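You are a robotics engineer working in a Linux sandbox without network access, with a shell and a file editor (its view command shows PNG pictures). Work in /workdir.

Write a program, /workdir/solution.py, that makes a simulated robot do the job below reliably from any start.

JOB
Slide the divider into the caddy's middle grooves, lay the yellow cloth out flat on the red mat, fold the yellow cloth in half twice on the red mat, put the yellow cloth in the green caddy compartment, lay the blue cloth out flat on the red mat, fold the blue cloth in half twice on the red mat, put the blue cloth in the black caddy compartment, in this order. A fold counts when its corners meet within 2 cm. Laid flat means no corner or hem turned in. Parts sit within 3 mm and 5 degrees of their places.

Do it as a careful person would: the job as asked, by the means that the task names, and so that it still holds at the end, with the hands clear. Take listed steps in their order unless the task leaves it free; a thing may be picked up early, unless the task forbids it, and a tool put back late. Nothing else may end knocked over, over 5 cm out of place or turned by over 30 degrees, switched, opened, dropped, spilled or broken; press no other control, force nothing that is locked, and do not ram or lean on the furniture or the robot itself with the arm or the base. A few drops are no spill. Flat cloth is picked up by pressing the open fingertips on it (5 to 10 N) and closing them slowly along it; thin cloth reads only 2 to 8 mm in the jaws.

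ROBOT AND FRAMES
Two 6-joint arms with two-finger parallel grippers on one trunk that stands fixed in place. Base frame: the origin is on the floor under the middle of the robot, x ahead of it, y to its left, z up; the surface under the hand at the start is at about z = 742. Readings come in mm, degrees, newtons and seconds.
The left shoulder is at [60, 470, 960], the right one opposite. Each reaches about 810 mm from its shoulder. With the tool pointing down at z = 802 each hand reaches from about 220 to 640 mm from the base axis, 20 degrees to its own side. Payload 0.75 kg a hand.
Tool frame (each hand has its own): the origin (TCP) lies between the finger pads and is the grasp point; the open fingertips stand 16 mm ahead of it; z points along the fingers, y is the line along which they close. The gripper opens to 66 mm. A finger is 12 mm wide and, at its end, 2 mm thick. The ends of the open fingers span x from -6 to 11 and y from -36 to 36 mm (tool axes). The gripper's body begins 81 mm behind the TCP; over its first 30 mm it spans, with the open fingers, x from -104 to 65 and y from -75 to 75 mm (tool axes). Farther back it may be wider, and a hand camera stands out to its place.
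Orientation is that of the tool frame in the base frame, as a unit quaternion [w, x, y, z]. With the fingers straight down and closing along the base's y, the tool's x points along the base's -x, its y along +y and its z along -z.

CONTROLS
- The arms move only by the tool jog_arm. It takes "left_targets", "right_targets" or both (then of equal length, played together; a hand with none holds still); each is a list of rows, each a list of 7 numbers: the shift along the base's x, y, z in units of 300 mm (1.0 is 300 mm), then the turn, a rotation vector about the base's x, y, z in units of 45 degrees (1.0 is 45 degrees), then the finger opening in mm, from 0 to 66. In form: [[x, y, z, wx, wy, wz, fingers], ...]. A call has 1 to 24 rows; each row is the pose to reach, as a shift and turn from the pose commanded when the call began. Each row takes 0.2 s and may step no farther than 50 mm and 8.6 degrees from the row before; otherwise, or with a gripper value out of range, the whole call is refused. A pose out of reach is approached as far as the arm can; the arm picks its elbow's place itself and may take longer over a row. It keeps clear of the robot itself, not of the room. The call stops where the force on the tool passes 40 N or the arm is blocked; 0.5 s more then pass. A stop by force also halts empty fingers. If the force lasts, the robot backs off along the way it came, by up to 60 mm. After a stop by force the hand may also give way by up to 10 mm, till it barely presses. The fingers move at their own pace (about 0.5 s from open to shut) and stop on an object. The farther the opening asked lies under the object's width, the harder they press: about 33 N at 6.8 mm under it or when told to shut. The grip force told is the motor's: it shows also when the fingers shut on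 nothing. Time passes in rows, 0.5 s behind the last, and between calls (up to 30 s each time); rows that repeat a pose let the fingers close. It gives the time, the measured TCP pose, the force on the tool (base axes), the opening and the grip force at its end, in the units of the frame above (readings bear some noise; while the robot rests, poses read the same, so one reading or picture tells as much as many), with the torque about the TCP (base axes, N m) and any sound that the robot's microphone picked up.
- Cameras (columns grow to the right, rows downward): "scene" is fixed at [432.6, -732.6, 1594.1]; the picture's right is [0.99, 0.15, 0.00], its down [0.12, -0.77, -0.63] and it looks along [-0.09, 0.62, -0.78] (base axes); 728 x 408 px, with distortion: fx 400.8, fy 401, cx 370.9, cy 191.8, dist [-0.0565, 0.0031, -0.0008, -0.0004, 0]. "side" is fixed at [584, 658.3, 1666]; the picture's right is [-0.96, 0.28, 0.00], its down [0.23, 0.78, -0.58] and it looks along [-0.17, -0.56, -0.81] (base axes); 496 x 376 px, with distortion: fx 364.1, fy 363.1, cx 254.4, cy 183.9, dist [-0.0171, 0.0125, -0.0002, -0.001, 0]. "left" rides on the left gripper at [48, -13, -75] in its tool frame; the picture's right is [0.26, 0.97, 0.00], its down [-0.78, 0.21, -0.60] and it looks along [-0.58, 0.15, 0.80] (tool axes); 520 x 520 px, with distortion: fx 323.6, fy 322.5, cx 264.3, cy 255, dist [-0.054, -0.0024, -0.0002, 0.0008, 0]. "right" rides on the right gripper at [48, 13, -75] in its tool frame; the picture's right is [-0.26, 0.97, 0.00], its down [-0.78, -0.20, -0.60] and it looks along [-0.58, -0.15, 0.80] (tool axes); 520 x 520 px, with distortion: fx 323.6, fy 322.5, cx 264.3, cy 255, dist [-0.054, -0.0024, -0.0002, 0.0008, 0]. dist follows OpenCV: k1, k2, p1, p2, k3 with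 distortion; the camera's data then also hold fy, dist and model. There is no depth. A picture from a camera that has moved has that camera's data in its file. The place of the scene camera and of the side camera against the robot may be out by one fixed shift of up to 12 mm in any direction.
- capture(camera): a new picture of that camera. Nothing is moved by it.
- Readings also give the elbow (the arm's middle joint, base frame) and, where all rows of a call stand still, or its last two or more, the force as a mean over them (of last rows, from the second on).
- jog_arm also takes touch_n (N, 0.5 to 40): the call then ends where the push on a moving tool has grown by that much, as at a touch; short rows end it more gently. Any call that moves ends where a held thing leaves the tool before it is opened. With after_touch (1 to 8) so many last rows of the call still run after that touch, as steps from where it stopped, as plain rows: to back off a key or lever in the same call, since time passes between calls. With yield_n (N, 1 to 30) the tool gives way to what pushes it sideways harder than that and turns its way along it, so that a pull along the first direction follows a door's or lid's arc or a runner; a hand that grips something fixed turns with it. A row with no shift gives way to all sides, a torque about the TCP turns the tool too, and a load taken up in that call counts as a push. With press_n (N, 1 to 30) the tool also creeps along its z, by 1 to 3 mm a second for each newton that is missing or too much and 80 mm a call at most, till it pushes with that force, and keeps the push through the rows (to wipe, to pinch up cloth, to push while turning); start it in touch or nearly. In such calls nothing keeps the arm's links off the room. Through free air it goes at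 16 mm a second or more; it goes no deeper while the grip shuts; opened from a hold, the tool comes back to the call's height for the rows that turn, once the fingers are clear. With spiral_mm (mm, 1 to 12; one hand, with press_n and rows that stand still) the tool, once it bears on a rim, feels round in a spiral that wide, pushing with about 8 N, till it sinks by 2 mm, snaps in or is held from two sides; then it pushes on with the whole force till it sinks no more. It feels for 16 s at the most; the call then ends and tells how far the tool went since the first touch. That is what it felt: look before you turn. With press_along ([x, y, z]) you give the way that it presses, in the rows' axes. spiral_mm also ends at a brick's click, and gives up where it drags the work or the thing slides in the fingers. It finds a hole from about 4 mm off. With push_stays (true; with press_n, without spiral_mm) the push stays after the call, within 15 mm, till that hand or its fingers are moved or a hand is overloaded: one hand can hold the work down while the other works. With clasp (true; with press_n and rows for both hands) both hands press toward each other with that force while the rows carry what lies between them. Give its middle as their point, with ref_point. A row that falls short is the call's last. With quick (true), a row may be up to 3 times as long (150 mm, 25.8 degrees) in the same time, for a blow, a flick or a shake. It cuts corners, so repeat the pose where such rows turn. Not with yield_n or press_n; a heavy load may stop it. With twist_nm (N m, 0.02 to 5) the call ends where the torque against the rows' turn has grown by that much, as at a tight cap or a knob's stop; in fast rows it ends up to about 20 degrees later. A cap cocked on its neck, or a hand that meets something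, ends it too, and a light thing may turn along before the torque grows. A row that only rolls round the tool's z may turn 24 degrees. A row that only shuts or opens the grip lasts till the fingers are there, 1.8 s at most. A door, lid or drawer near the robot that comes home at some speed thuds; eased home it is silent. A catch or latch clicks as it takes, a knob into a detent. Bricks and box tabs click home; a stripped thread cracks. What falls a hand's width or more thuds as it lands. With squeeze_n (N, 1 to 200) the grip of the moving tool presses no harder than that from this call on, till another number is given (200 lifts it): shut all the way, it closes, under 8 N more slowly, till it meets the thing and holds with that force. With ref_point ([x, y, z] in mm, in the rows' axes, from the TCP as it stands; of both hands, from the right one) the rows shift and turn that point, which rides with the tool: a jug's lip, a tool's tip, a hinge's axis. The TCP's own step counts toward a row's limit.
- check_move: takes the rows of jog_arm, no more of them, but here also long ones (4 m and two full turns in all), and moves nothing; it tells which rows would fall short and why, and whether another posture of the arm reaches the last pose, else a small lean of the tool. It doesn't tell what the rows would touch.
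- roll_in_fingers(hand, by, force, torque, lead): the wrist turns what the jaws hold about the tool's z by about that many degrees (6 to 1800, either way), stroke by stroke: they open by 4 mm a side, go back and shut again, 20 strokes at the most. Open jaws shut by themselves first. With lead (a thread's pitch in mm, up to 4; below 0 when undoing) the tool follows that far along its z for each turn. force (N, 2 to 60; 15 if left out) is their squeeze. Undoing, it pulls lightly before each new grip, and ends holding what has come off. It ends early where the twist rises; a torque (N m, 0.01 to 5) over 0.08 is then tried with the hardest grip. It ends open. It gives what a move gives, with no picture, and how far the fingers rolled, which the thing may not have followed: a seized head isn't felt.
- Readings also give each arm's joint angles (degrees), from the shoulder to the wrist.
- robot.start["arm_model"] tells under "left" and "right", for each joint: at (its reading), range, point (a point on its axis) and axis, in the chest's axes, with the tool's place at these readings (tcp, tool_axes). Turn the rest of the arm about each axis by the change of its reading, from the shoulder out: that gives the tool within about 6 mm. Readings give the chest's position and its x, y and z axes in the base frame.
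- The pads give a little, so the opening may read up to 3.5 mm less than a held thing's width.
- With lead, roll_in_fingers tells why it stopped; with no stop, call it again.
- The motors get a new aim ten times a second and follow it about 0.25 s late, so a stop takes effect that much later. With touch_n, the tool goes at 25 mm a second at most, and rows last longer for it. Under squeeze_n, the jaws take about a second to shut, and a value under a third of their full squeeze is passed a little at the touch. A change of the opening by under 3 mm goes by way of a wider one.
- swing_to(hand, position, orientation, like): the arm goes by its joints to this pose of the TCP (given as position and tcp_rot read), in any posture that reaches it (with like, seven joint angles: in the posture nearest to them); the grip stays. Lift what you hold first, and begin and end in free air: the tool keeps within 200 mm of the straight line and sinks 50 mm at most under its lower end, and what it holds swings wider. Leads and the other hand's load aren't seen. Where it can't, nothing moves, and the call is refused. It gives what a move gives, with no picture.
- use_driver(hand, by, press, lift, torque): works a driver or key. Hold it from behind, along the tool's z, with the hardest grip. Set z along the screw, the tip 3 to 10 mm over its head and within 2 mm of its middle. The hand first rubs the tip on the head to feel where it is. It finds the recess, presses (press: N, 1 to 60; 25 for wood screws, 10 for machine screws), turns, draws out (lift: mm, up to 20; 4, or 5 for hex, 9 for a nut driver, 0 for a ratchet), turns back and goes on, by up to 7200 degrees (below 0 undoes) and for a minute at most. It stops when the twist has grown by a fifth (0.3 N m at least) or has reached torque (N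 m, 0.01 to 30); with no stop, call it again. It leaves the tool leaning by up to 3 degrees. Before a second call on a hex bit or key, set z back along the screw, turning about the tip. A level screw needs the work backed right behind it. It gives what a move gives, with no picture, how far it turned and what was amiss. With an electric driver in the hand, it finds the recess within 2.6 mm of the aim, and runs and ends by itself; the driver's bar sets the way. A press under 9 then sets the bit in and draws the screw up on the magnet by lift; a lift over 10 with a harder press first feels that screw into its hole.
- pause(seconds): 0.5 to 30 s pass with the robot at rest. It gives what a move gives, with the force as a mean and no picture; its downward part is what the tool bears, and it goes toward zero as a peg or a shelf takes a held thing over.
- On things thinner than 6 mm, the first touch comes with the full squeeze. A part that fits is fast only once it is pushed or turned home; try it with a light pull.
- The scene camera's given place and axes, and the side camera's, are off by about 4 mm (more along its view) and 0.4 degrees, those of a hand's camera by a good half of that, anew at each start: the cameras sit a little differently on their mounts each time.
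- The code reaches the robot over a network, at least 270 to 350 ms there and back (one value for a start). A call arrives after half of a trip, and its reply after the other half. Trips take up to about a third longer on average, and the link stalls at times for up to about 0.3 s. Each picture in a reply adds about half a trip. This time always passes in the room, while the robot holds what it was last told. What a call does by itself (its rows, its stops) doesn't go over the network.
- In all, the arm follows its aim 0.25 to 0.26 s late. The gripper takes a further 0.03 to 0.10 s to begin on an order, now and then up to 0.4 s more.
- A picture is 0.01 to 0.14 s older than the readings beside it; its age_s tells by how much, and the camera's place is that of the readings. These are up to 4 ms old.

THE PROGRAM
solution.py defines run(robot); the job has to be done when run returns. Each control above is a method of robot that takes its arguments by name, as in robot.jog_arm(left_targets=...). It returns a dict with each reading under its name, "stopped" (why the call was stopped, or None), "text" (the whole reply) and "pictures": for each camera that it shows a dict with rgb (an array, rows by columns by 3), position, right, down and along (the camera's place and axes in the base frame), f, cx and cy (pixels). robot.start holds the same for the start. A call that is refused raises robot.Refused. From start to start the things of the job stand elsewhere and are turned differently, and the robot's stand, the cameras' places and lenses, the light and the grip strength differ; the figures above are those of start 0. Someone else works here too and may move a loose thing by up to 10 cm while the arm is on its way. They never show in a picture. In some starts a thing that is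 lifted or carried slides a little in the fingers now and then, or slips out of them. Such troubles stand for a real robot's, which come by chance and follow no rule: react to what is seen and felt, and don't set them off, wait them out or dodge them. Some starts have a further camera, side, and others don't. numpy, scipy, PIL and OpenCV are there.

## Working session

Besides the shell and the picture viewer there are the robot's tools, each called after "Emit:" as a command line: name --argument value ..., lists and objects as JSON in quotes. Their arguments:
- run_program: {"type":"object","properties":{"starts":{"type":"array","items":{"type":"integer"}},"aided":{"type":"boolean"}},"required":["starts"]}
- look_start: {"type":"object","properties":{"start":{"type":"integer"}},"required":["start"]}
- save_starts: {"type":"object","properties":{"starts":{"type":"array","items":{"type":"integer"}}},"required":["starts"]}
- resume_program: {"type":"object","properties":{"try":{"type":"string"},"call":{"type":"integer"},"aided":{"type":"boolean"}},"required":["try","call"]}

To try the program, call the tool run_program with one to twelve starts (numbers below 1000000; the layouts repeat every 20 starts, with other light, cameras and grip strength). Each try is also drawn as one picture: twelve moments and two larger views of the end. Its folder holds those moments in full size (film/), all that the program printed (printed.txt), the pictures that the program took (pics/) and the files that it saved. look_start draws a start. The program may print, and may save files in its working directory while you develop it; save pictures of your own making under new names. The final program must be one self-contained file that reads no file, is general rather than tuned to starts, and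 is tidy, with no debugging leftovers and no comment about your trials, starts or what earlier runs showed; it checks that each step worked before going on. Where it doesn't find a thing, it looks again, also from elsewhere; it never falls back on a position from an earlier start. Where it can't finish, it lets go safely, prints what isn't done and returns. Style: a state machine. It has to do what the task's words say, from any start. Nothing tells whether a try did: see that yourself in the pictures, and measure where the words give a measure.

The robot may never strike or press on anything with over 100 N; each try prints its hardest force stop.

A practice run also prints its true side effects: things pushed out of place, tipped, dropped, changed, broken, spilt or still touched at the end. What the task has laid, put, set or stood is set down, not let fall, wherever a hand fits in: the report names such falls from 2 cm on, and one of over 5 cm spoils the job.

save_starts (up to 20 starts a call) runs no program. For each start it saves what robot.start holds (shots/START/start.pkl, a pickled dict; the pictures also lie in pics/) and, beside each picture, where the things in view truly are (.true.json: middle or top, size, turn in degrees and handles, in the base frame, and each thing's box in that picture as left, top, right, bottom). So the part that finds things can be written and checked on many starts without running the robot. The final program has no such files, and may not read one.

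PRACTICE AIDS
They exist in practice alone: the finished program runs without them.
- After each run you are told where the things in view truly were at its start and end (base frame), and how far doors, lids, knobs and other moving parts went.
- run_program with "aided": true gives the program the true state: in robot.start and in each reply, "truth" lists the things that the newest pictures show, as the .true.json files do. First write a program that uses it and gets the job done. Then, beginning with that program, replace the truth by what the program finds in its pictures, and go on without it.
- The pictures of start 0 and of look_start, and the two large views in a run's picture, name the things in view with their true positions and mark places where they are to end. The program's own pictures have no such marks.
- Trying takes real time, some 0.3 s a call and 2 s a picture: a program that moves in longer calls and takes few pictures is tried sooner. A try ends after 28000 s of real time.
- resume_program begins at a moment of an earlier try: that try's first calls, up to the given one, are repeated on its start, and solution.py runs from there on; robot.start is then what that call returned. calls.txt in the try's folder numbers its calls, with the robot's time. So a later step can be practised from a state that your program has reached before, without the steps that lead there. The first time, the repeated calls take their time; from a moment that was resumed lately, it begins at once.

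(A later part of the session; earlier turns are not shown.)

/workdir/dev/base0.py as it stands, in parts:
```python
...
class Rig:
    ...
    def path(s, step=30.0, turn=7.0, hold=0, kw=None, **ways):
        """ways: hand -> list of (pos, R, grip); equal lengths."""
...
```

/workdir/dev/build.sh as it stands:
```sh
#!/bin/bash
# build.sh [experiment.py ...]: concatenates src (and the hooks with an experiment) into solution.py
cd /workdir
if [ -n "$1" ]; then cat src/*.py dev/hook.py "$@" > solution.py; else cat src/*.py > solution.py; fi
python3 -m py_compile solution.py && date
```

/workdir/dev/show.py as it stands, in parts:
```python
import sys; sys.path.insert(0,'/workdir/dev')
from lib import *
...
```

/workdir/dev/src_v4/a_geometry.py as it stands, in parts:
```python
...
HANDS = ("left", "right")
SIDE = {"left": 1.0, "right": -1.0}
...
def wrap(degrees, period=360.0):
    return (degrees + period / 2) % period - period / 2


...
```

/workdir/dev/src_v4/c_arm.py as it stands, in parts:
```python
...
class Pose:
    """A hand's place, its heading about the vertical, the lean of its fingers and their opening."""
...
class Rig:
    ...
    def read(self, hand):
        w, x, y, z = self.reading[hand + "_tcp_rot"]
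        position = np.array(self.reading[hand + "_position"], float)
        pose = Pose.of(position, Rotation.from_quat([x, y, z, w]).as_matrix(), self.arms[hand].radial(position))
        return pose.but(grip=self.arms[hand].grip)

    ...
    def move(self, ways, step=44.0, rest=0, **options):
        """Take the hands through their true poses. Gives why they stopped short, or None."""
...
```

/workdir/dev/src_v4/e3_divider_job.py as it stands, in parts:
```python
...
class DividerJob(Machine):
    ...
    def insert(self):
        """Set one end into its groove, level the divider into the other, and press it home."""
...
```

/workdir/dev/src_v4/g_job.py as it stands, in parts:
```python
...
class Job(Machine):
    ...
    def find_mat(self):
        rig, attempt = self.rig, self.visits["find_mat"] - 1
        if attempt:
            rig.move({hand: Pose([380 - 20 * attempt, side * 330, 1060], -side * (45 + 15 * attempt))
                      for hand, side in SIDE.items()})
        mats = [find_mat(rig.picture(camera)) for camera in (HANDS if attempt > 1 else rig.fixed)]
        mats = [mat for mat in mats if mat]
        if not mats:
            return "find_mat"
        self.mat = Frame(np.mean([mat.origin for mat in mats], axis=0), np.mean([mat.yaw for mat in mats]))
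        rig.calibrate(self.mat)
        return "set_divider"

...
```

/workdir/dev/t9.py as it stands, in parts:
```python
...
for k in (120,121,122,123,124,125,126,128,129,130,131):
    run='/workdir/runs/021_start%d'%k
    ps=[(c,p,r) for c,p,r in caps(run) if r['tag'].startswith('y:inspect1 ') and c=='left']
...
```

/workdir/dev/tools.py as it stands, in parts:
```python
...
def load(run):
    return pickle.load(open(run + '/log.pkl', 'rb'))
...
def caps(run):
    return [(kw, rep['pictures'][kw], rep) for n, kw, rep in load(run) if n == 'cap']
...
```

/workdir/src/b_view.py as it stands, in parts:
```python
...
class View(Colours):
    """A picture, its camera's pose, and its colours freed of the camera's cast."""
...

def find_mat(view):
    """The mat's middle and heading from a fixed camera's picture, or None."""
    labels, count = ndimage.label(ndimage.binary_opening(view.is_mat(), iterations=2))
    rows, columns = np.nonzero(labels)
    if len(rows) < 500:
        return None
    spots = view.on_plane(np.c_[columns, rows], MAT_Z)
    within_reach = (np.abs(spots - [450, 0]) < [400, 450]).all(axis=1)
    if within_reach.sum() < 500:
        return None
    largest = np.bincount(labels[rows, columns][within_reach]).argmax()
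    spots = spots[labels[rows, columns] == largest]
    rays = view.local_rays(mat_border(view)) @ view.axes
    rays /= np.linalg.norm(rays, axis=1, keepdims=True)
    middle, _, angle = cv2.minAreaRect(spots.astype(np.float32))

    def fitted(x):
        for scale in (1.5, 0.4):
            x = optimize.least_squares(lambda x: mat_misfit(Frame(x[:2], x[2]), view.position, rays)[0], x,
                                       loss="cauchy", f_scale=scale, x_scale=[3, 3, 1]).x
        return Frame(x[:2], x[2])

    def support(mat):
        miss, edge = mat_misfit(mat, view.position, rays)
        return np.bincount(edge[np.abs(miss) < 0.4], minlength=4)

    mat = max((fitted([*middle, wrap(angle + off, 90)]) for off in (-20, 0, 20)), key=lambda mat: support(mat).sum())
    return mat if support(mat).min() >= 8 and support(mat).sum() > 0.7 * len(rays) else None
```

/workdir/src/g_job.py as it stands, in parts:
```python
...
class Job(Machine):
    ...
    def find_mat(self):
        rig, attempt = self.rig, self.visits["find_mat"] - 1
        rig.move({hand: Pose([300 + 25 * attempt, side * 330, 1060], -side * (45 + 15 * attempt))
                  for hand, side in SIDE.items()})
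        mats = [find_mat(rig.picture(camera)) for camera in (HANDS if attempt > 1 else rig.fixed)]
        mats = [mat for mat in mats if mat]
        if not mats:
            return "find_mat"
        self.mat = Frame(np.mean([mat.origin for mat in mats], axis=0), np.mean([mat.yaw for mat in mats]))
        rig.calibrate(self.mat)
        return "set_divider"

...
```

```bash
cd /workdir/dev; cat > t1.py <<'EOF'
import sys; sys.path.insert(0,'/workdir/dev')
from lib import *
import inspect as _i
src=open('/workdir/src/b_view.py').read(); f=src[src.index('def find_mat'):].replace("return mat if support","return mat, support(mat), len(rays)\n    return mat if support")
exec(f)
for k in range(120,132):
    run='/workdir/runs/021_start%d'%k
    out=[]
    for c,p,r in caps(run):
        if c in ('scene','side') and 'find_mat' in r['tag']:
            m=find_mat(View(p)); out.append((c[:2], m and (m[0].origin.round().astype(int).tolist(), round(float(m[0].yaw),1), m[1].tolist(), m[2])))
    print(k,*out)
EOF
python3 t1.py; rm -f ../pics/o.png; python3 show.py 021 "[121,123,127]" "find_mat" 4 380 scene,side
```

```text
120 ('sc', ([452, 79], -0.2, [45, 44, 43, 39], 171)) ('si', ([455, 60], 0.1, [35, 21, 38, 38], 157)) ('sc', ([452, 78], 0.0, [45, 39, 30, 40], 154)) ('si', ([454, 60], 0.1, [36, 26, 37, 34], 159))
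121 ('sc', ([381, -3], 0.1, [50, 6, 76, 34], 189)) ('si', ([393, -4], 0.1, [32, 33, 37, 26], 128)) ('sc', ([381, -3], 0.1, [50, 13, 71, 52], 203)) ('si', ([393, -4], 0.1, [33, 32, 38, 26], 129))
122 ('sc', ([409, -5], 0.1, [54, 30, 65, 57], 241)) ('si', ([403, 0], -0.0, [43, 26, 31, 28], 128)) ('sc', ([409, -5], 0.1, [54, 46, 65, 58], 258)) ('si', ([403, 0], -0.0, [44, 24, 38, 29], 135))
123 ('sc', ([393, 13], -0.1, [37, 6, 39, 37], 139)) ('si', ([397, 7], 0.2, [47, 0, 53, 47], 174)) ('sc', ([393, 13], -0.1, [37, 6, 39, 37], 141)) ('si', ([397, 7], 0.2, [47, 1, 53, 50], 180))
124 ('sc', ([435, 50], -0.3, [38, 34, 41, 27], 140)) ('si', ([434, 50], 0.0, [29, 27, 26, 21], 145)) ('sc', ([435, 50], -0.3, [38, 34, 40, 27], 139)) ('si', ([434, 50], 0.0, [30, 28, 27, 20], 148))
125 ('sc', ([399, 9], 0.2, [49, 0, 43, 65], 157)) ('si', ([411, 5], -0.0, [46, 6, 45, 49], 187)) ('sc', ([399, 9], 0.2, [48, 0, 43, 65], 156)) ('si', ([411, 5], -0.1, [46, 3, 45, 48], 181))
126 ('sc', ([411, 20], 0.1, [47, 26, 85, 66], 247)) ('si', ([395, 14], 0.1, [32, 0, 31, 21], 112)) ('sc', ([412, 20], -0.1, [46, 43, 85, 67], 274)) ('si', ([395, 14], 0.1, [32, 0, 33, 21], 114))
127 ('sc', ([389, 24], -9.2, [31, 0, 18, 28], 103)) ('si', ([392, 8], 0.0, [1, 0, 32, 60], 137)) ('sc', ([366, 28], -8.3, [12, 0, 19, 24], 105)) ('si', ([428, 11], 1.2, [0, 1, 15, 50], 109))
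128 ('sc', ([388, -12], 0.4, [37, 1, 37, 34], 110)) ('si', ([406, -6], -0.2, [25, 0, 24, 21], 126)) ('sc', ([388, -12], 0.4, [38, 1, 37, 34], 110)) ('si', ([406, -6], 0.0, [25, 0, 25, 20], 120))
129 ('sc', ([389, -6], 0.5, [51, 7, 61, 57], 210)) ('si', ([391, -2], -0.1, [35, 13, 37, 26], 124)) ('sc', ([389, -6], 0.6, [51, 23, 62, 58], 228)) ('si', ([391, -2], -0.1, [35, 13, 39, 27], 127))
130 ('sc', ([401, -4], -0.1, [53, 20, 69, 53], 229)) ('si', ([401, 1], 0.2, [5, 0, 14, 41], 100)) ('sc', ([401, -4], -0.1, [53, 42, 65, 61], 254)) ('si', ([334, 16], -5.3, [11, 0, 0, 22], 108))
131 ('sc', ([435, 58], 0.3, [48, 43, 30, 38], 159)) ('si', ([444, 49], 0.2, [32, 26, 34, 34], 163)) ('sc', ([435, 58], 0.3, [48, 37, 33, 38], 156)) ('si', ([445, 49], 0.1, [32, 26, 34, 34], 161))
```

View /workdir/pics/o.png

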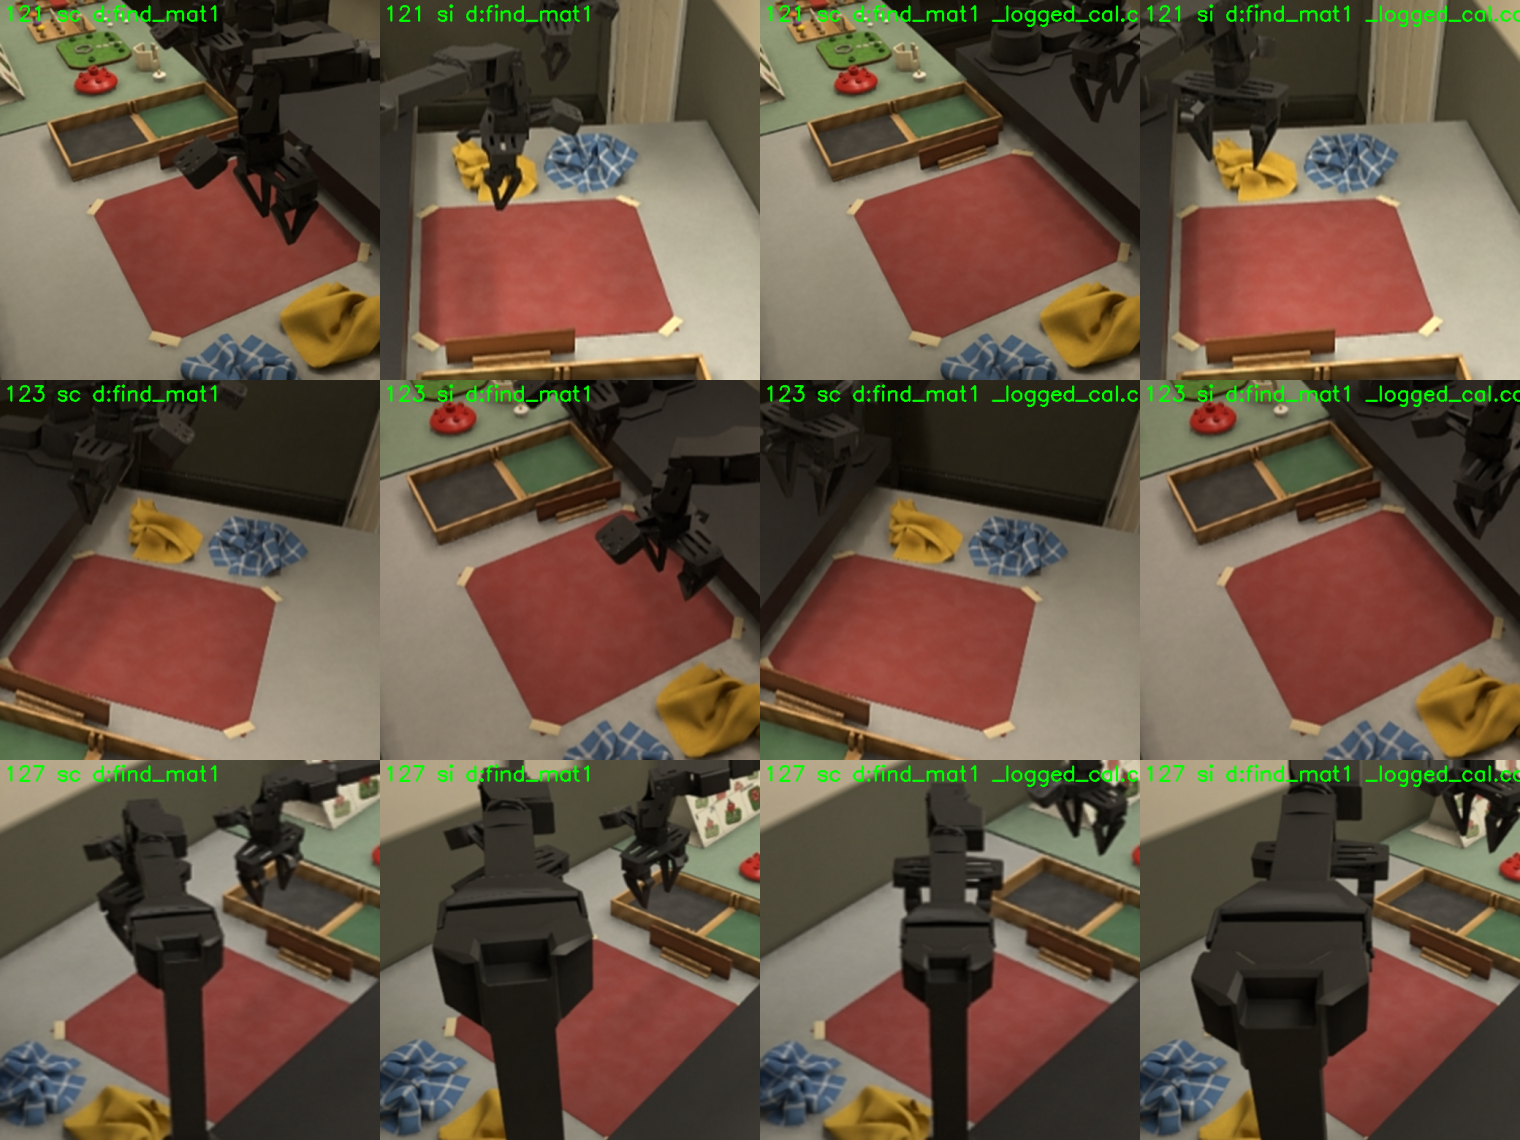

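```bash
cd /workdir; python3 - <<'EOF'
def sub(path, old, new, count=1):
    s=open(path).read(); assert old in s, (path, old[:60]); open(path,'w').write(s.replace(old,new,count))
sub('src/b_view.py','''        return np.bincount(edge[np.abs(miss) < 0.4], minlength=4)

    mat = max((fitted([*middle, wrap(angle + off, 90)]) for off in (-20, 0, 20)), key=lambda mat: support(mat).sum())
    return mat if support(mat).min() >= 8 and support(mat).sum() > 0.7 * len(rays) else None
''','''        return np.bincount(edge[np.abs(miss) < 0.25], minlength=4)

    guesses = [[*(middle + 60 * np.array(shift)), yaw] for yaw in (0, wrap(angle, 90))
               for shift in ((0, 0), (1, 0), (-1, 0), (0, 1), (0, -1))]
    mat = max(map(fitted, guesses), key=lambda mat: support(mat).sum())
    return mat if (support(mat) >= 8).sum() >= 3 and support(mat).sum() > 0.7 * len(rays) else None
''')
sub('src/g_job.py','''        rig.move({hand: Pose([300 + 25 * attempt, side * 330, 1060], -side * (45 + 15 * attempt))
                  for hand, side in SIDE.items()})
''','''        if attempt:
            rig.move({hand: Pose([380, side * (640 - 120 * attempt), 1060], -side * (45 + 15 * attempt))
                      for hand, side in SIDE.items()})
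''')
EOF
cd dev; time python3 t1.py; cat > t10.py <<'EOF'
import sys; sys.path.insert(0,'/workdir/dev')
from lib import *
for i in range(20):
    s=pickle.load(open(f'/workdir/shots/{i}/start.pkl','rb'))
    print(i,[(c,(lambda m: m and (m.origin.round().tolist(), round(m.yaw,1)))(find_mat(View(p)))) for c,p in s['pictures'].items() if c not in HANDS])
EOF
python3 t10.py
```

```text
0 [('scene', ([454.0, 39.0], 0.2)), ('side', ([452.0, 37.0], 0.1))]
1 [('scene', None), ('side', ([389.0, 9.0], -0.1))]
2 [('scene', ([387.0, -1.0], 0.2)), ('side', ([390.0, 4.0], 0.2))]
3 [('scene', ([417.0, 16.0], 0.2)), ('side', ([400.0, 4.0], 0.1))]
4 [('scene', None), ('side', ([455.0, 44.0], 0.1))]
5 [('scene', ([377.0, -7.0], 0.2)), ('side', ([391.0, -7.0], 0.1))]
6 [('scene', ([404.0, -4.0], -0.1)), ('side', ([407.0, -13.0], 0.1))]
7 [('scene', ([392.0, 4.0], -0.2)), ('side', None)]
8 [('scene', ([391.0, -1.0], 0.3)), ('side', ([401.0, -12.0], 0.1))]
9 [('scene', ([408.0, -6.0], 0.1)), ('side', ([404.0, -5.0], 0.0))]
10 [('scene', ([404.0, 2.0], 0.2)), ('side', ([407.0, 4.0], 0.1))]
11 [('scene', ([443.0, 38.0], -0.3)), ('side', None)]
12 [('scene', ([401.0, -6.0], 0.3)), ('side', ([412.0, -5.0], -0.1))]
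13 [('scene', ([447.0, -7.0], 0.2)), ('side', ([445.0, -7.0], -0.2))]
14 [('scene', ([389.0, -2.0], 0.5)), ('side', ([390.0, 4.0], 0.0))]
15 [('scene', ([406.0, 10.0], -0.0)), ('side', None)]
16 [('scene', ([395.0, 2.0], -0.4)), ('side', ([404.0, 15.0], -0.4))]
17 [('scene', ([391.0, 2.0], -0.2)), ('side', None)]
18 [('scene', ([396.0, 2.0], -0.2)), ('side', ([389.0, 1.0], -0.2))]
19 [('scene', ([452.0, 52.0], -0.0)), ('side', ([463.0, 47.0], -0.3))]Traceback (most recent call last):
  File "/workdir/dev/t1.py", line 11, in <module>
    m=find_mat(View(p)); out.append((c[:2], m and (m[0].origin.round().astype(int).tolist(), round(float(m[0].yaw),1), m[1].tolist(), m[2])))
                                                   ~^^^
TypeError: 'Frame' object is not subscriptable

real	0m1.287s
user	0m1.346s
sys	0m0.147s
```

```bash
cd /workdir/dev; sed -i 's/replace("return mat if support","return mat, support(mat), len(rays)\\n    return mat if support")/replace("return mat if (support","return mat, support(mat), len(rays)\\n    return mat if (support")/' t1.py; cat >> t1.py <<'EOF'
for i in (1,4,7,11,15,17):
    s=pickle.load(open(f'/workdir/shots/{i}/start.pkl','rb'))
    print(i,[(c,(lambda m: m and (m[0].origin.round().tolist(), round(m[0].yaw,1), m[1].tolist(), m[2]))(find_mat(View(p)))) for c,p in s['pictures'].items() if c not in HANDS])
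EOF
time python3 t1.py
```

```text
120 ('sc', ([452, 79], -0.2, [45, 44, 43, 39], 171)) ('si', ([455, 60], 0.1, [35, 21, 38, 38], 157)) ('sc', ([452, 78], 0.0, [45, 39, 30, 40], 154)) ('si', ([454, 60], 0.1, [36, 26, 37, 34], 159))
121 ('sc', ([381, -3], 0.1, [50, 6, 76, 34], 189)) ('si', ([393, -4], 0.1, [32, 33, 37, 26], 128)) ('sc', ([381, -3], 0.1, [50, 13, 71, 52], 203)) ('si', ([393, -4], 0.1, [33, 32, 38, 26], 129))
122 ('sc', ([409, -5], 0.1, [54, 30, 65, 57], 241)) ('si', ([403, 0], -0.0, [43, 26, 31, 28], 128)) ('sc', ([409, -5], 0.1, [54, 46, 65, 58], 258)) ('si', ([403, 0], -0.0, [44, 24, 38, 29], 135))
123 ('sc', ([393, 13], -0.1, [37, 6, 39, 37], 139)) ('si', ([397, 7], 0.2, [47, 0, 53, 47], 174)) ('sc', ([393, 13], -0.1, [37, 6, 39, 37], 141)) ('si', ([397, 7], 0.2, [47, 1, 53, 50], 180))
124 ('sc', ([435, 50], -0.3, [38, 34, 41, 27], 140)) ('si', ([434, 50], 0.0, [29, 27, 26, 21], 145)) ('sc', ([435, 50], -0.3, [38, 34, 40, 27], 139)) ('si', ([434, 50], 0.0, [30, 28, 27, 20], 148))
125 ('sc', ([399, 9], 0.2, [49, 0, 43, 65], 157)) ('si', ([411, 5], -0.0, [46, 4, 45, 49], 187)) ('sc', ([399, 9], 0.2, [48, 0, 43, 65], 156)) ('si', ([411, 5], -0.1, [46, 3, 45, 48], 181))
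126 ('sc', ([411, 20], 0.1, [47, 26, 85, 66], 247)) ('si', ([395, 14], 0.1, [32, 0, 31, 21], 112)) ('sc', ([412, 20], -0.1, [46, 43, 85, 65], 274)) ('si', ([395, 14], 0.1, [32, 0, 33, 21], 114))
127 ('sc', ([388, 25], -8.9, [23, 0, 14, 19], 103)) ('si', ([392, 8], 0.0, [1, 0, 32, 60], 137)) ('sc', ([366, 28], -8.3, [6, 0, 15, 20], 105)) ('si', ([428, 11], 1.2, [0, 1, 15, 50], 109))
128 ('sc', ([388, -12], 0.4, [37, 1, 36, 34], 110)) ('si', ([406, -6], -0.2, [25, 0, 24, 21], 126)) ('sc', ([388, -12], 0.4, [38, 1, 37, 34], 110)) ('si', ([406, -6], 0.0, [25, 0, 25, 20], 120))
129 ('sc', ([389, -6], 0.5, [51, 7, 61, 57], 210)) ('si', ([391, -2], -0.1, [35, 13, 37, 26], 124)) ('sc', ([389, -6], 0.6, [51, 23, 62, 58], 228)) ('si', ([391, -2], -0.1, [35, 13, 39, 27], 127))
130 ('sc', ([401, -4], -0.1, [53, 20, 69, 53], 229)) ('si', ([401, 1], 0.2, [5, 0, 14, 41], 100)) ('sc', ([401, -4], -0.1, [53, 42, 65, 61], 254)) ('si', ([352, 1], 0.5, [3, 0, 11, 41], 108))
131 ('sc', ([435, 58], 0.3, [48, 43, 30, 38], 159)) ('si', ([444, 49], 0.2, [32, 26, 33, 34], 163)) ('sc', ([435, 58], 0.3, [48, 37, 33, 38], 156)) ('si', ([445, 49], 0.1, [32, 26, 34, 34], 161))
1 [('scene', ([401.0, 13.0], -0.3, [29, 18, 31, 23], 168)), ('side', ([389.0, 9.0], -0.1, [47, 0, 61, 32], 168))]
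4 [('scene', ([456.0, 49.0], -0.2, [36, 34, 14, 33], 195)), ('side', ([455.0, 44.0], 0.1, [43, 17, 57, 28], 172))]
7 [('scene', ([392.0, 4.0], -0.2, [47, 25, 65, 57], 220)), ('side', ([397.0, 4.0], 0.1, [26, 0, 17, 38], 116))]
11 [('scene', ([443.0, 38.0], -0.3, [51, 44, 71, 44], 240)), ('side', ([518.0, -383.0], 32.6, [2, 4, 4, 2], 82))]
15 [('scene', ([406.0, 10.0], -0.0, [41, 26, 41, 28], 136)), ('side', ([403.0, 2.0], 0.2, [29, 16, 30, 20], 143))]
17 [('scene', ([391.0, 2.0], -0.2, [50, 27, 45, 42], 164)), ('side', ([366.0, -51.0], -46.2, [5, 0, 8, 1], 111))]
real	0m27.171s
user	0m26.627s
sys	0m0.683s
```

```bash
cd /workdir; dev/build.sh dev/e17.py
```

```text
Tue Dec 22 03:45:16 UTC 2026
```

Emit:
run_program --starts '[132,133,134,135,136,137,138,139,140,141,142,127]' --aided true

```text
start 132: the program ran to its end; ended at 493 s after 228 calls; force stops 0; side effects: none; picture: runs/022_start132/film.png
truly, at the start (base frame, mm): divider middle [296.0, -251.0, 770.0], turned 8.0 degrees; yellow cloth middle [319.0, 320.0, 761.0]; red mat top [400.0, 0.0, 742.0], turned -90.0 degrees; green caddy compartment top [297.0, -405.0, 747.0], turned -90.0 degrees; blue cloth middle [538.0, 335.0, 757.0]; black caddy compartment top [513.0, -405.0, 747.0], turned -90.0 degrees; slotted rest middle [296.0, -251.0, 749.0], turned 8.0 degrees
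truly, at the end (base frame, mm): divider middle [405.0, -406.0, 771.0], turned 90.0 degrees; yellow cloth middle [545.0, -80.0, 752.0]; red mat top [400.0, 0.0, 742.0], turned -90.0 degrees; green caddy compartment top [296.0, -405.0, 747.0], turned -90.0 degrees; blue cloth middle [539.0, 335.0, 757.0]; black caddy compartment top [512.0, -406.0, 747.0], turned -90.0 degrees; wooden caddy middle [404.0, -405.0, 761.0], turned -90.0 degrees; slotted rest middle [296.0, -251.0, 749.0], turned 8.0 degrees; battery tea light middle [270.0, -660.0, 758.0], turned -90.0 degrees
A move was refused: row 14 steps farther than a row can; nothing moved
Not done: laying out, folding and stowing the yellow cloth; laying out, folding and stowing the blue cloth

start 133: the program ran to its end; ended at 693 s after 337 calls; force stops 6, the hardest at 40 N; side effects: none; picture: runs/022_start133/film.png
truly, at the start (base frame, mm): divider middle [336.0, -243.0, 770.0], turned 5.0 degrees; yellow cloth middle [369.0, 320.0, 761.0]; red mat top [450.0, 0.0, 742.0], turned -90.0 degrees; green caddy compartment top [347.0, -405.0, 747.0], turned -90.0 degrees; blue cloth middle [588.0, 335.0, 757.0]; black caddy compartment top [563.0, -405.0, 747.0], turned -90.0 degrees; slotted rest middle [336.0, -243.0, 749.0], turned 5.0 degrees
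truly, at the end (base frame, mm): divider middle [449.0, -411.0, 771.0], turned 91.0 degrees; yellow cloth middle [388.0, 77.0, 762.0]; red mat top [450.0, 0.0, 742.0], turned -90.0 degrees; green caddy compartment top [340.0, -411.0, 747.0], turned -89.0 degrees; blue cloth middle [588.0, 335.0, 757.0]; black caddy compartment top [556.0, -409.0, 747.0], turned -89.0 degrees; wooden caddy middle [448.0, -410.0, 761.0], turned -89.0 degrees; slotted rest middle [336.0, -245.0, 749.0], turned 5.0 degrees; battery tea light middle [320.0, -660.0, 758.0], turned -90.0 degrees
Not done: laying out, folding and stowing the yellow cloth; laying out, folding and stowing the blue cloth

start 134: the program ran to its end; ended at 696 s after 314 calls; force stops 1, the hardest at 40 N; side effects: buffing cloth is still touched; picture: runs/022_start134/film.png
truly, at the start (base frame, mm): divider middle [423.0, -242.0, 770.0], turned -3.0 degrees; yellow cloth middle [319.0, 320.0, 761.0]; red mat top [400.0, 0.0, 742.0], turned -90.0 degrees; green caddy compartment top [297.0, -405.0, 747.0], turned -90.0 degrees; blue cloth middle [538.0, 335.0, 757.0]; black caddy compartment top [513.0, -405.0, 747.0], turned -90.0 degrees; slotted rest middle [423.0, -242.0, 749.0], turned -3.0 degrees; wooden caddy middle [405.0, -405.0, 761.0], turned -90.0 degrees
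truly, at the end (base frame, mm): divider middle [404.0, -406.0, 771.0], turned 90.0 degrees; yellow cloth middle [360.0, 385.0, 906.0]; red mat top [400.0, 0.0, 742.0], turned -90.0 degrees; green caddy compartment top [296.0, -405.0, 747.0], turned -90.0 degrees; blue cloth middle [538.0, 336.0, 757.0]; black caddy compartment top [512.0, -405.0, 747.0], turned -90.0 degrees; wooden caddy middle [404.0, -405.0, 761.0], turned -90.0 degrees; slotted rest middle [424.0, -241.0, 749.0], turned -3.0 degrees; battery tea light middle [270.0, -660.0, 758.0], turned -90.0 degrees; toadstool roof middle [440.0, -715.0, 768.0], turned -90.0 degrees
Not done: laying out, folding and stowing the yellow cloth; laying out, folding and stowing the blue cloth

start 135: the program ran to its end; ended at 735 s after 369 calls; force stops 1, the hardest at 41 N; side effects: none; picture: runs/022_start135/film.png
truly, at the start (base frame, mm): divider middle [369.0, -237.0, 770.0], turned 0.0 degrees; yellow cloth middle [319.0, 320.0, 761.0]; red mat top [400.0, 0.0, 742.0], turned -90.0 degrees; green caddy compartment top [297.0, -405.0, 747.0], turned -90.0 degrees; blue cloth middle [538.0, 335.0, 757.0]; black caddy compartment top [513.0, -405.0, 747.0], turned -90.0 degrees; slotted rest middle [369.0, -237.0, 749.0], turned 0.0 degrees
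truly, at the end (base frame, mm): divider middle [408.0, -411.0, 771.0], turned 90.0 degrees; yellow cloth middle [301.0, -378.0, 755.0]; red mat top [400.0, 0.0, 742.0], turned -90.0 degrees; green caddy compartment top [300.0, -411.0, 747.0], turned -90.0 degrees; blue cloth middle [397.0, 37.0, 754.0]; black caddy compartment top [516.0, -411.0, 747.0], turned -90.0 degrees; wooden caddy middle [408.0, -411.0, 761.0], turned -90.0 degrees; slotted rest middle [368.0, -239.0, 749.0], turned 0.0 degrees; battery tea light middle [270.0, -660.0, 758.0], turned -90.0 degrees; toadstool roof middle [440.0, -715.0, 768.0], turned -90.0 degrees
Not done: laying out, folding and stowing the blue cloth

start 136: the program ran to its end; ended at 688 s after 314 calls; force stops 0; side effects: none; picture: runs/022_start136/film.png
truly, at the start (base frame, mm): divider middle [321.0, -254.0, 770.0], turned 9.0 degrees; yellow cloth middle [319.0, 320.0, 761.0]; red mat top [400.0, 0.0, 742.0], turned -90.0 degrees; green caddy compartment top [297.0, -405.0, 747.0], turned -90.0 degrees; blue cloth middle [538.0, 335.0, 757.0]; black caddy compartment top [513.0, -405.0, 747.0], turned -90.0 degrees; slotted rest middle [321.0, -254.0, 749.0], turned 9.0 degrees; wooden caddy middle [405.0, -405.0, 761.0], turned -90.0 degrees
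truly, at the end (base frame, mm): divider middle [402.0, -409.0, 771.0], turned 90.0 degrees; yellow cloth middle [313.0, -452.0, 758.0]; red mat top [400.0, 0.0, 742.0], turned -90.0 degrees; green caddy compartment top [294.0, -408.0, 747.0], turned -90.0 degrees; blue cloth middle [496.0, -7.0, 745.0]; black caddy compartment top [510.0, -408.0, 747.0], turned -90.0 degrees; wooden caddy middle [402.0, -408.0, 761.0], turned -90.0 degrees; slotted rest middle [321.0, -257.0, 749.0], turned 8.0 degrees; battery tea light middle [270.0, -660.0, 758.0], turned -90.0 degrees; toadstool roof middle [440.0, -715.0, 768.0], turned -90.0 degrees
Not done: laying out, folding and stowing the blue cloth

start 137: the program ran to its end; ended at 690 s after 300 calls; force stops 0; side effects: none; picture: runs/022_start137/film.png
truly, at the start (base frame, mm): divider middle [344.0, -245.0, 770.0], turned -1.0 degrees; yellow cloth middle [319.0, 320.0, 761.0]; red mat top [400.0, 0.0, 742.0], turned -90.0 degrees; green caddy compartment top [297.0, -405.0, 747.0], turned -90.0 degrees; blue cloth middle [538.0, 335.0, 757.0]; black caddy compartment top [513.0, -405.0, 747.0], turned -90.0 degrees; slotted rest middle [344.0, -245.0, 749.0], turned -1.0 degrees; wooden caddy middle [405.0, -405.0, 761.0], turned -90.0 degrees
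truly, at the end (base frame, mm): divider middle [403.0, -408.0, 771.0], turned 90.0 degrees; yellow cloth middle [502.0, 55.0, 753.0]; red mat top [400.0, 0.0, 742.0], turned -90.0 degrees; green caddy compartment top [295.0, -408.0, 747.0], turned -90.0 degrees; blue cloth middle [538.0, 335.0, 757.0]; black caddy compartment top [511.0, -407.0, 747.0], turned -90.0 degrees; wooden caddy middle [403.0, -407.0, 761.0], turned -90.0 degrees; slotted rest middle [343.0, -246.0, 749.0], turned -1.0 degrees; toadstool roof middle [440.0, -715.0, 768.0], turned -90.0 degrees
Not done: laying out, folding and stowing the yellow cloth; laying out, folding and stowing the blue cloth

start 138: the program ran to its end; ended at 348 s after 178 calls; force stops 0; side effects: none; picture: runs/022_start138/film.png
truly, at the start (base frame, mm): divider middle [372.0, -246.0, 770.0], turned -3.0 degrees; yellow cloth middle [319.0, 320.0, 761.0]; red mat top [400.0, 0.0, 742.0], turned -90.0 degrees; green caddy compartment top [297.0, -405.0, 747.0], turned -90.0 degrees; blue cloth middle [538.0, 335.0, 757.0]; black caddy compartment top [513.0, -405.0, 747.0], turned -90.0 degrees; slotted rest middle [372.0, -246.0, 749.0], turned -3.0 degrees; wooden caddy middle [405.0, -405.0, 761.0], turned -90.0 degrees
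truly, at the end (base frame, mm): divider middle [405.0, -406.0, 771.0], turned 90.0 degrees; yellow cloth middle [319.0, 319.0, 761.0]; red mat top [400.0, 0.0, 742.0], turned -90.0 degrees; green caddy compartment top [297.0, -406.0, 747.0], turned -90.0 degrees; blue cloth middle [481.0, -64.0, 751.0]; black caddy compartment top [513.0, -406.0, 747.0], turned -90.0 degrees; wooden caddy middle [405.0, -406.0, 761.0], turned -90.0 degrees; slotted rest middle [372.0, -247.0, 749.0], turned -3.0 degrees; battery tea light middle [270.0, -660.0, 758.0], turned -90.0 degrees
A move was refused: row 14 steps farther than a row can; nothing moved
Not done: laying out, folding and stowing the blue cloth; laying out, folding and stowing the yellow cloth

start 139: the program ran to its end; ended at 824 s after 380 calls; force stops 1, the hardest at 40 N; side effects: none; picture: runs/022_start139/film.png
truly, at the start (base frame, mm): divider middle [347.0, -206.0, 770.0], turned 0.0 degrees; yellow cloth middle [369.0, 370.0, 761.0]; red mat top [450.0, 50.0, 742.0], turned -90.0 degrees; green caddy compartment top [347.0, -355.0, 747.0], turned -90.0 degrees; blue cloth middle [588.0, 385.0, 757.0]; black caddy compartment top [563.0, -355.0, 747.0], turned -90.0 degrees; slotted rest middle [347.0, -206.0, 749.0], turned 0.0 degrees; wooden caddy middle [455.0, -355.0, 761.0], turned -90.0 degrees
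truly, at the end (base frame, mm): divider middle [451.0, -358.0, 771.0], turned 90.0 degrees; yellow cloth middle [327.0, -285.0, 769.0]; red mat top [450.0, 50.0, 742.0], turned -90.0 degrees; green caddy compartment top [343.0, -357.0, 747.0], turned -90.0 degrees; blue cloth middle [544.0, -341.0, 755.0]; black caddy compartment top [559.0, -358.0, 747.0], turned -90.0 degrees; wooden caddy middle [451.0, -358.0, 761.0], turned -90.0 degrees; slotted rest middle [346.0, -208.0, 749.0], turned 0.0 degrees; battery tea light middle [320.0, -610.0, 758.0], turned -90.0 degrees; house wall middle [320.0, -705.0, 771.0], turned -90.0 degrees; toadstool roof middle [490.0, -665.0, 768.0], turned -90.0 degrees
Not done: laying out, folding and stowing the yellow cloth

start 140: the program ran to its end; ended at 651 s after 299 calls; force stops 0; side effects: none; picture: runs/022_start140/film.png
truly, at the start (base frame, mm): divider middle [337.0, -197.0, 770.0], turned 7.0 degrees; yellow cloth middle [369.0, 370.0, 761.0]; red mat top [450.0, 50.0, 742.0], turned -90.0 degrees; green caddy compartment top [347.0, -355.0, 747.0], turned -90.0 degrees; blue cloth middle [588.0, 385.0, 757.0]; black caddy compartment top [563.0, -355.0, 747.0], turned -90.0 degrees; slotted rest middle [337.0, -197.0, 749.0], turned 7.0 degrees; wooden caddy middle [455.0, -355.0, 761.0], turned -90.0 degrees
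truly, at the end (base frame, mm): divider middle [459.0, -358.0, 771.0], turned 90.0 degrees; yellow cloth middle [369.0, 369.0, 761.0]; red mat top [450.0, 50.0, 742.0], turned -90.0 degrees; green caddy compartment top [350.0, -358.0, 747.0], turned -90.0 degrees; blue cloth middle [511.0, -48.0, 755.0]; black caddy compartment top [566.0, -358.0, 747.0], turned -90.0 degrees; wooden caddy middle [458.0, -358.0, 761.0], turned -90.0 degrees; slotted rest middle [337.0, -198.0, 749.0], turned 8.0 degrees; battery tea light middle [320.0, -610.0, 758.0], turned -90.0 degrees; toadstool roof middle [490.0, -665.0, 768.0], turned -90.0 degrees; house wall middle [320.0, -705.0, 771.0], turned -90.0 degrees
A move was refused: row 14 steps farther than a row can; nothing moved
Not done: laying out, folding and stowing the blue cloth; laying out, folding and stowing the yellow cloth

start 141: the program ran to its end; ended at 701 s after 330 calls; force stops 0; side effects: none; picture: runs/022_start141/film.png
truly, at the start (base frame, mm): divider middle [334.0, -242.0, 770.0], turned 2.0 degrees; yellow cloth middle [319.0, 320.0, 761.0]; red mat top [400.0, 0.0, 742.0], turned -90.0 degrees; green caddy compartment top [297.0, -405.0, 747.0], turned -90.0 degrees; blue cloth middle [538.0, 335.0, 757.0]; black caddy compartment top [513.0, -405.0, 747.0], turned -90.0 degrees; slotted rest middle [334.0, -242.0, 749.0], turned 2.0 degrees; wooden caddy middle [405.0, -405.0, 761.0], turned -90.0 degrees
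truly, at the end (base frame, mm): divider middle [393.0, -424.0, 771.0], turned 88.0 degrees; yellow cloth middle [503.0, 7.0, 748.0]; red mat top [400.0, 0.0, 742.0], turned -90.0 degrees; green caddy compartment top [285.0, -420.0, 747.0], turned -92.0 degrees; blue cloth middle [505.0, -318.0, 774.0]; black caddy compartment top [500.0, -428.0, 747.0], turned -92.0 degrees; wooden caddy middle [393.0, -424.0, 761.0], turned -92.0 degrees; slotted rest middle [335.0, -242.0, 749.0], turned 2.0 degrees; battery tea light middle [270.0, -660.0, 758.0], turned -90.0 degrees
Not done: laying out, folding and stowing the yellow cloth

start 142: the program ran to its end; ended at 773 s after 388 calls; force stops 0; side effects: none; picture: runs/022_start142/film.png
truly, at the start (base frame, mm): divider middle [328.0, -244.0, 770.0], turned 5.0 degrees; yellow cloth middle [319.0, 320.0, 761.0]; red mat top [400.0, 0.0, 742.0], turned -90.0 degrees; green caddy compartment top [297.0, -405.0, 747.0], turned -90.0 degrees; blue cloth middle [538.0, 335.0, 757.0]; black caddy compartment top [513.0, -405.0, 747.0], turned -90.0 degrees; slotted rest middle [328.0, -244.0, 749.0], turned 5.0 degrees; wooden caddy middle [405.0, -405.0, 761.0], turned -90.0 degrees
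truly, at the end (base frame, mm): divider middle [404.0, -406.0, 771.0], turned 90.0 degrees; yellow cloth middle [294.0, -349.0, 762.0]; red mat top [400.0, 0.0, 742.0], turned -90.0 degrees; green caddy compartment top [296.0, -406.0, 747.0], turned -90.0 degrees; blue cloth middle [495.0, -313.0, 769.0]; black caddy compartment top [512.0, -406.0, 747.0], turned -90.0 degrees; wooden caddy middle [404.0, -406.0, 761.0], turned -90.0 degrees; slotted rest middle [329.0, -244.0, 749.0], turned 5.0 degrees; battery tea light middle [270.0, -660.0, 758.0], turned -90.0 degrees; toadstool roof middle [440.0, -715.0, 768.0], turned -90.0 degrees
The job is done.

start 127: the program ran to its end; ended at 820 s after 399 calls; force stops 1, the hardest at 40 N; side effects: none; picture: runs/022_start127/film.png
truly, at the start (base frame, mm): divider middle [372.0, -253.0, 770.0], turned -2.0 degrees; yellow cloth middle [319.0, 320.0, 761.0]; red mat top [400.0, 0.0, 742.0], turned -90.0 degrees; green caddy compartment top [297.0, -405.0, 747.0], turned -90.0 degrees; blue cloth middle [538.0, 335.0, 757.0]; black caddy compartment top [513.0, -405.0, 747.0], turned -90.0 degrees; slotted rest middle [372.0, -253.0, 749.0], turned -2.0 degrees; wooden caddy middle [405.0, -405.0, 761.0], turned -90.0 degrees
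truly, at the end (base frame, mm): divider middle [392.0, -406.0, 771.0], turned 92.0 degrees; yellow cloth middle [279.0, -353.0, 766.0]; red mat top [400.0, 0.0, 742.0], turned -90.0 degrees; green caddy compartment top [283.0, -408.0, 747.0], turned -88.0 degrees; blue cloth middle [497.0, -313.0, 762.0]; black caddy compartment top [499.0, -402.0, 747.0], turned -88.0 degrees; wooden caddy middle [391.0, -405.0, 761.0], turned -88.0 degrees; slotted rest middle [371.0, -257.0, 749.0], turned -2.0 degrees; battery tea light middle [270.0, -660.0, 758.0], turned -90.0 degrees; toadstool roof middle [440.0, -715.0, 768.0], turned -90.0 degrees
Not done: laying out, folding and stowing the yellow cloth
```

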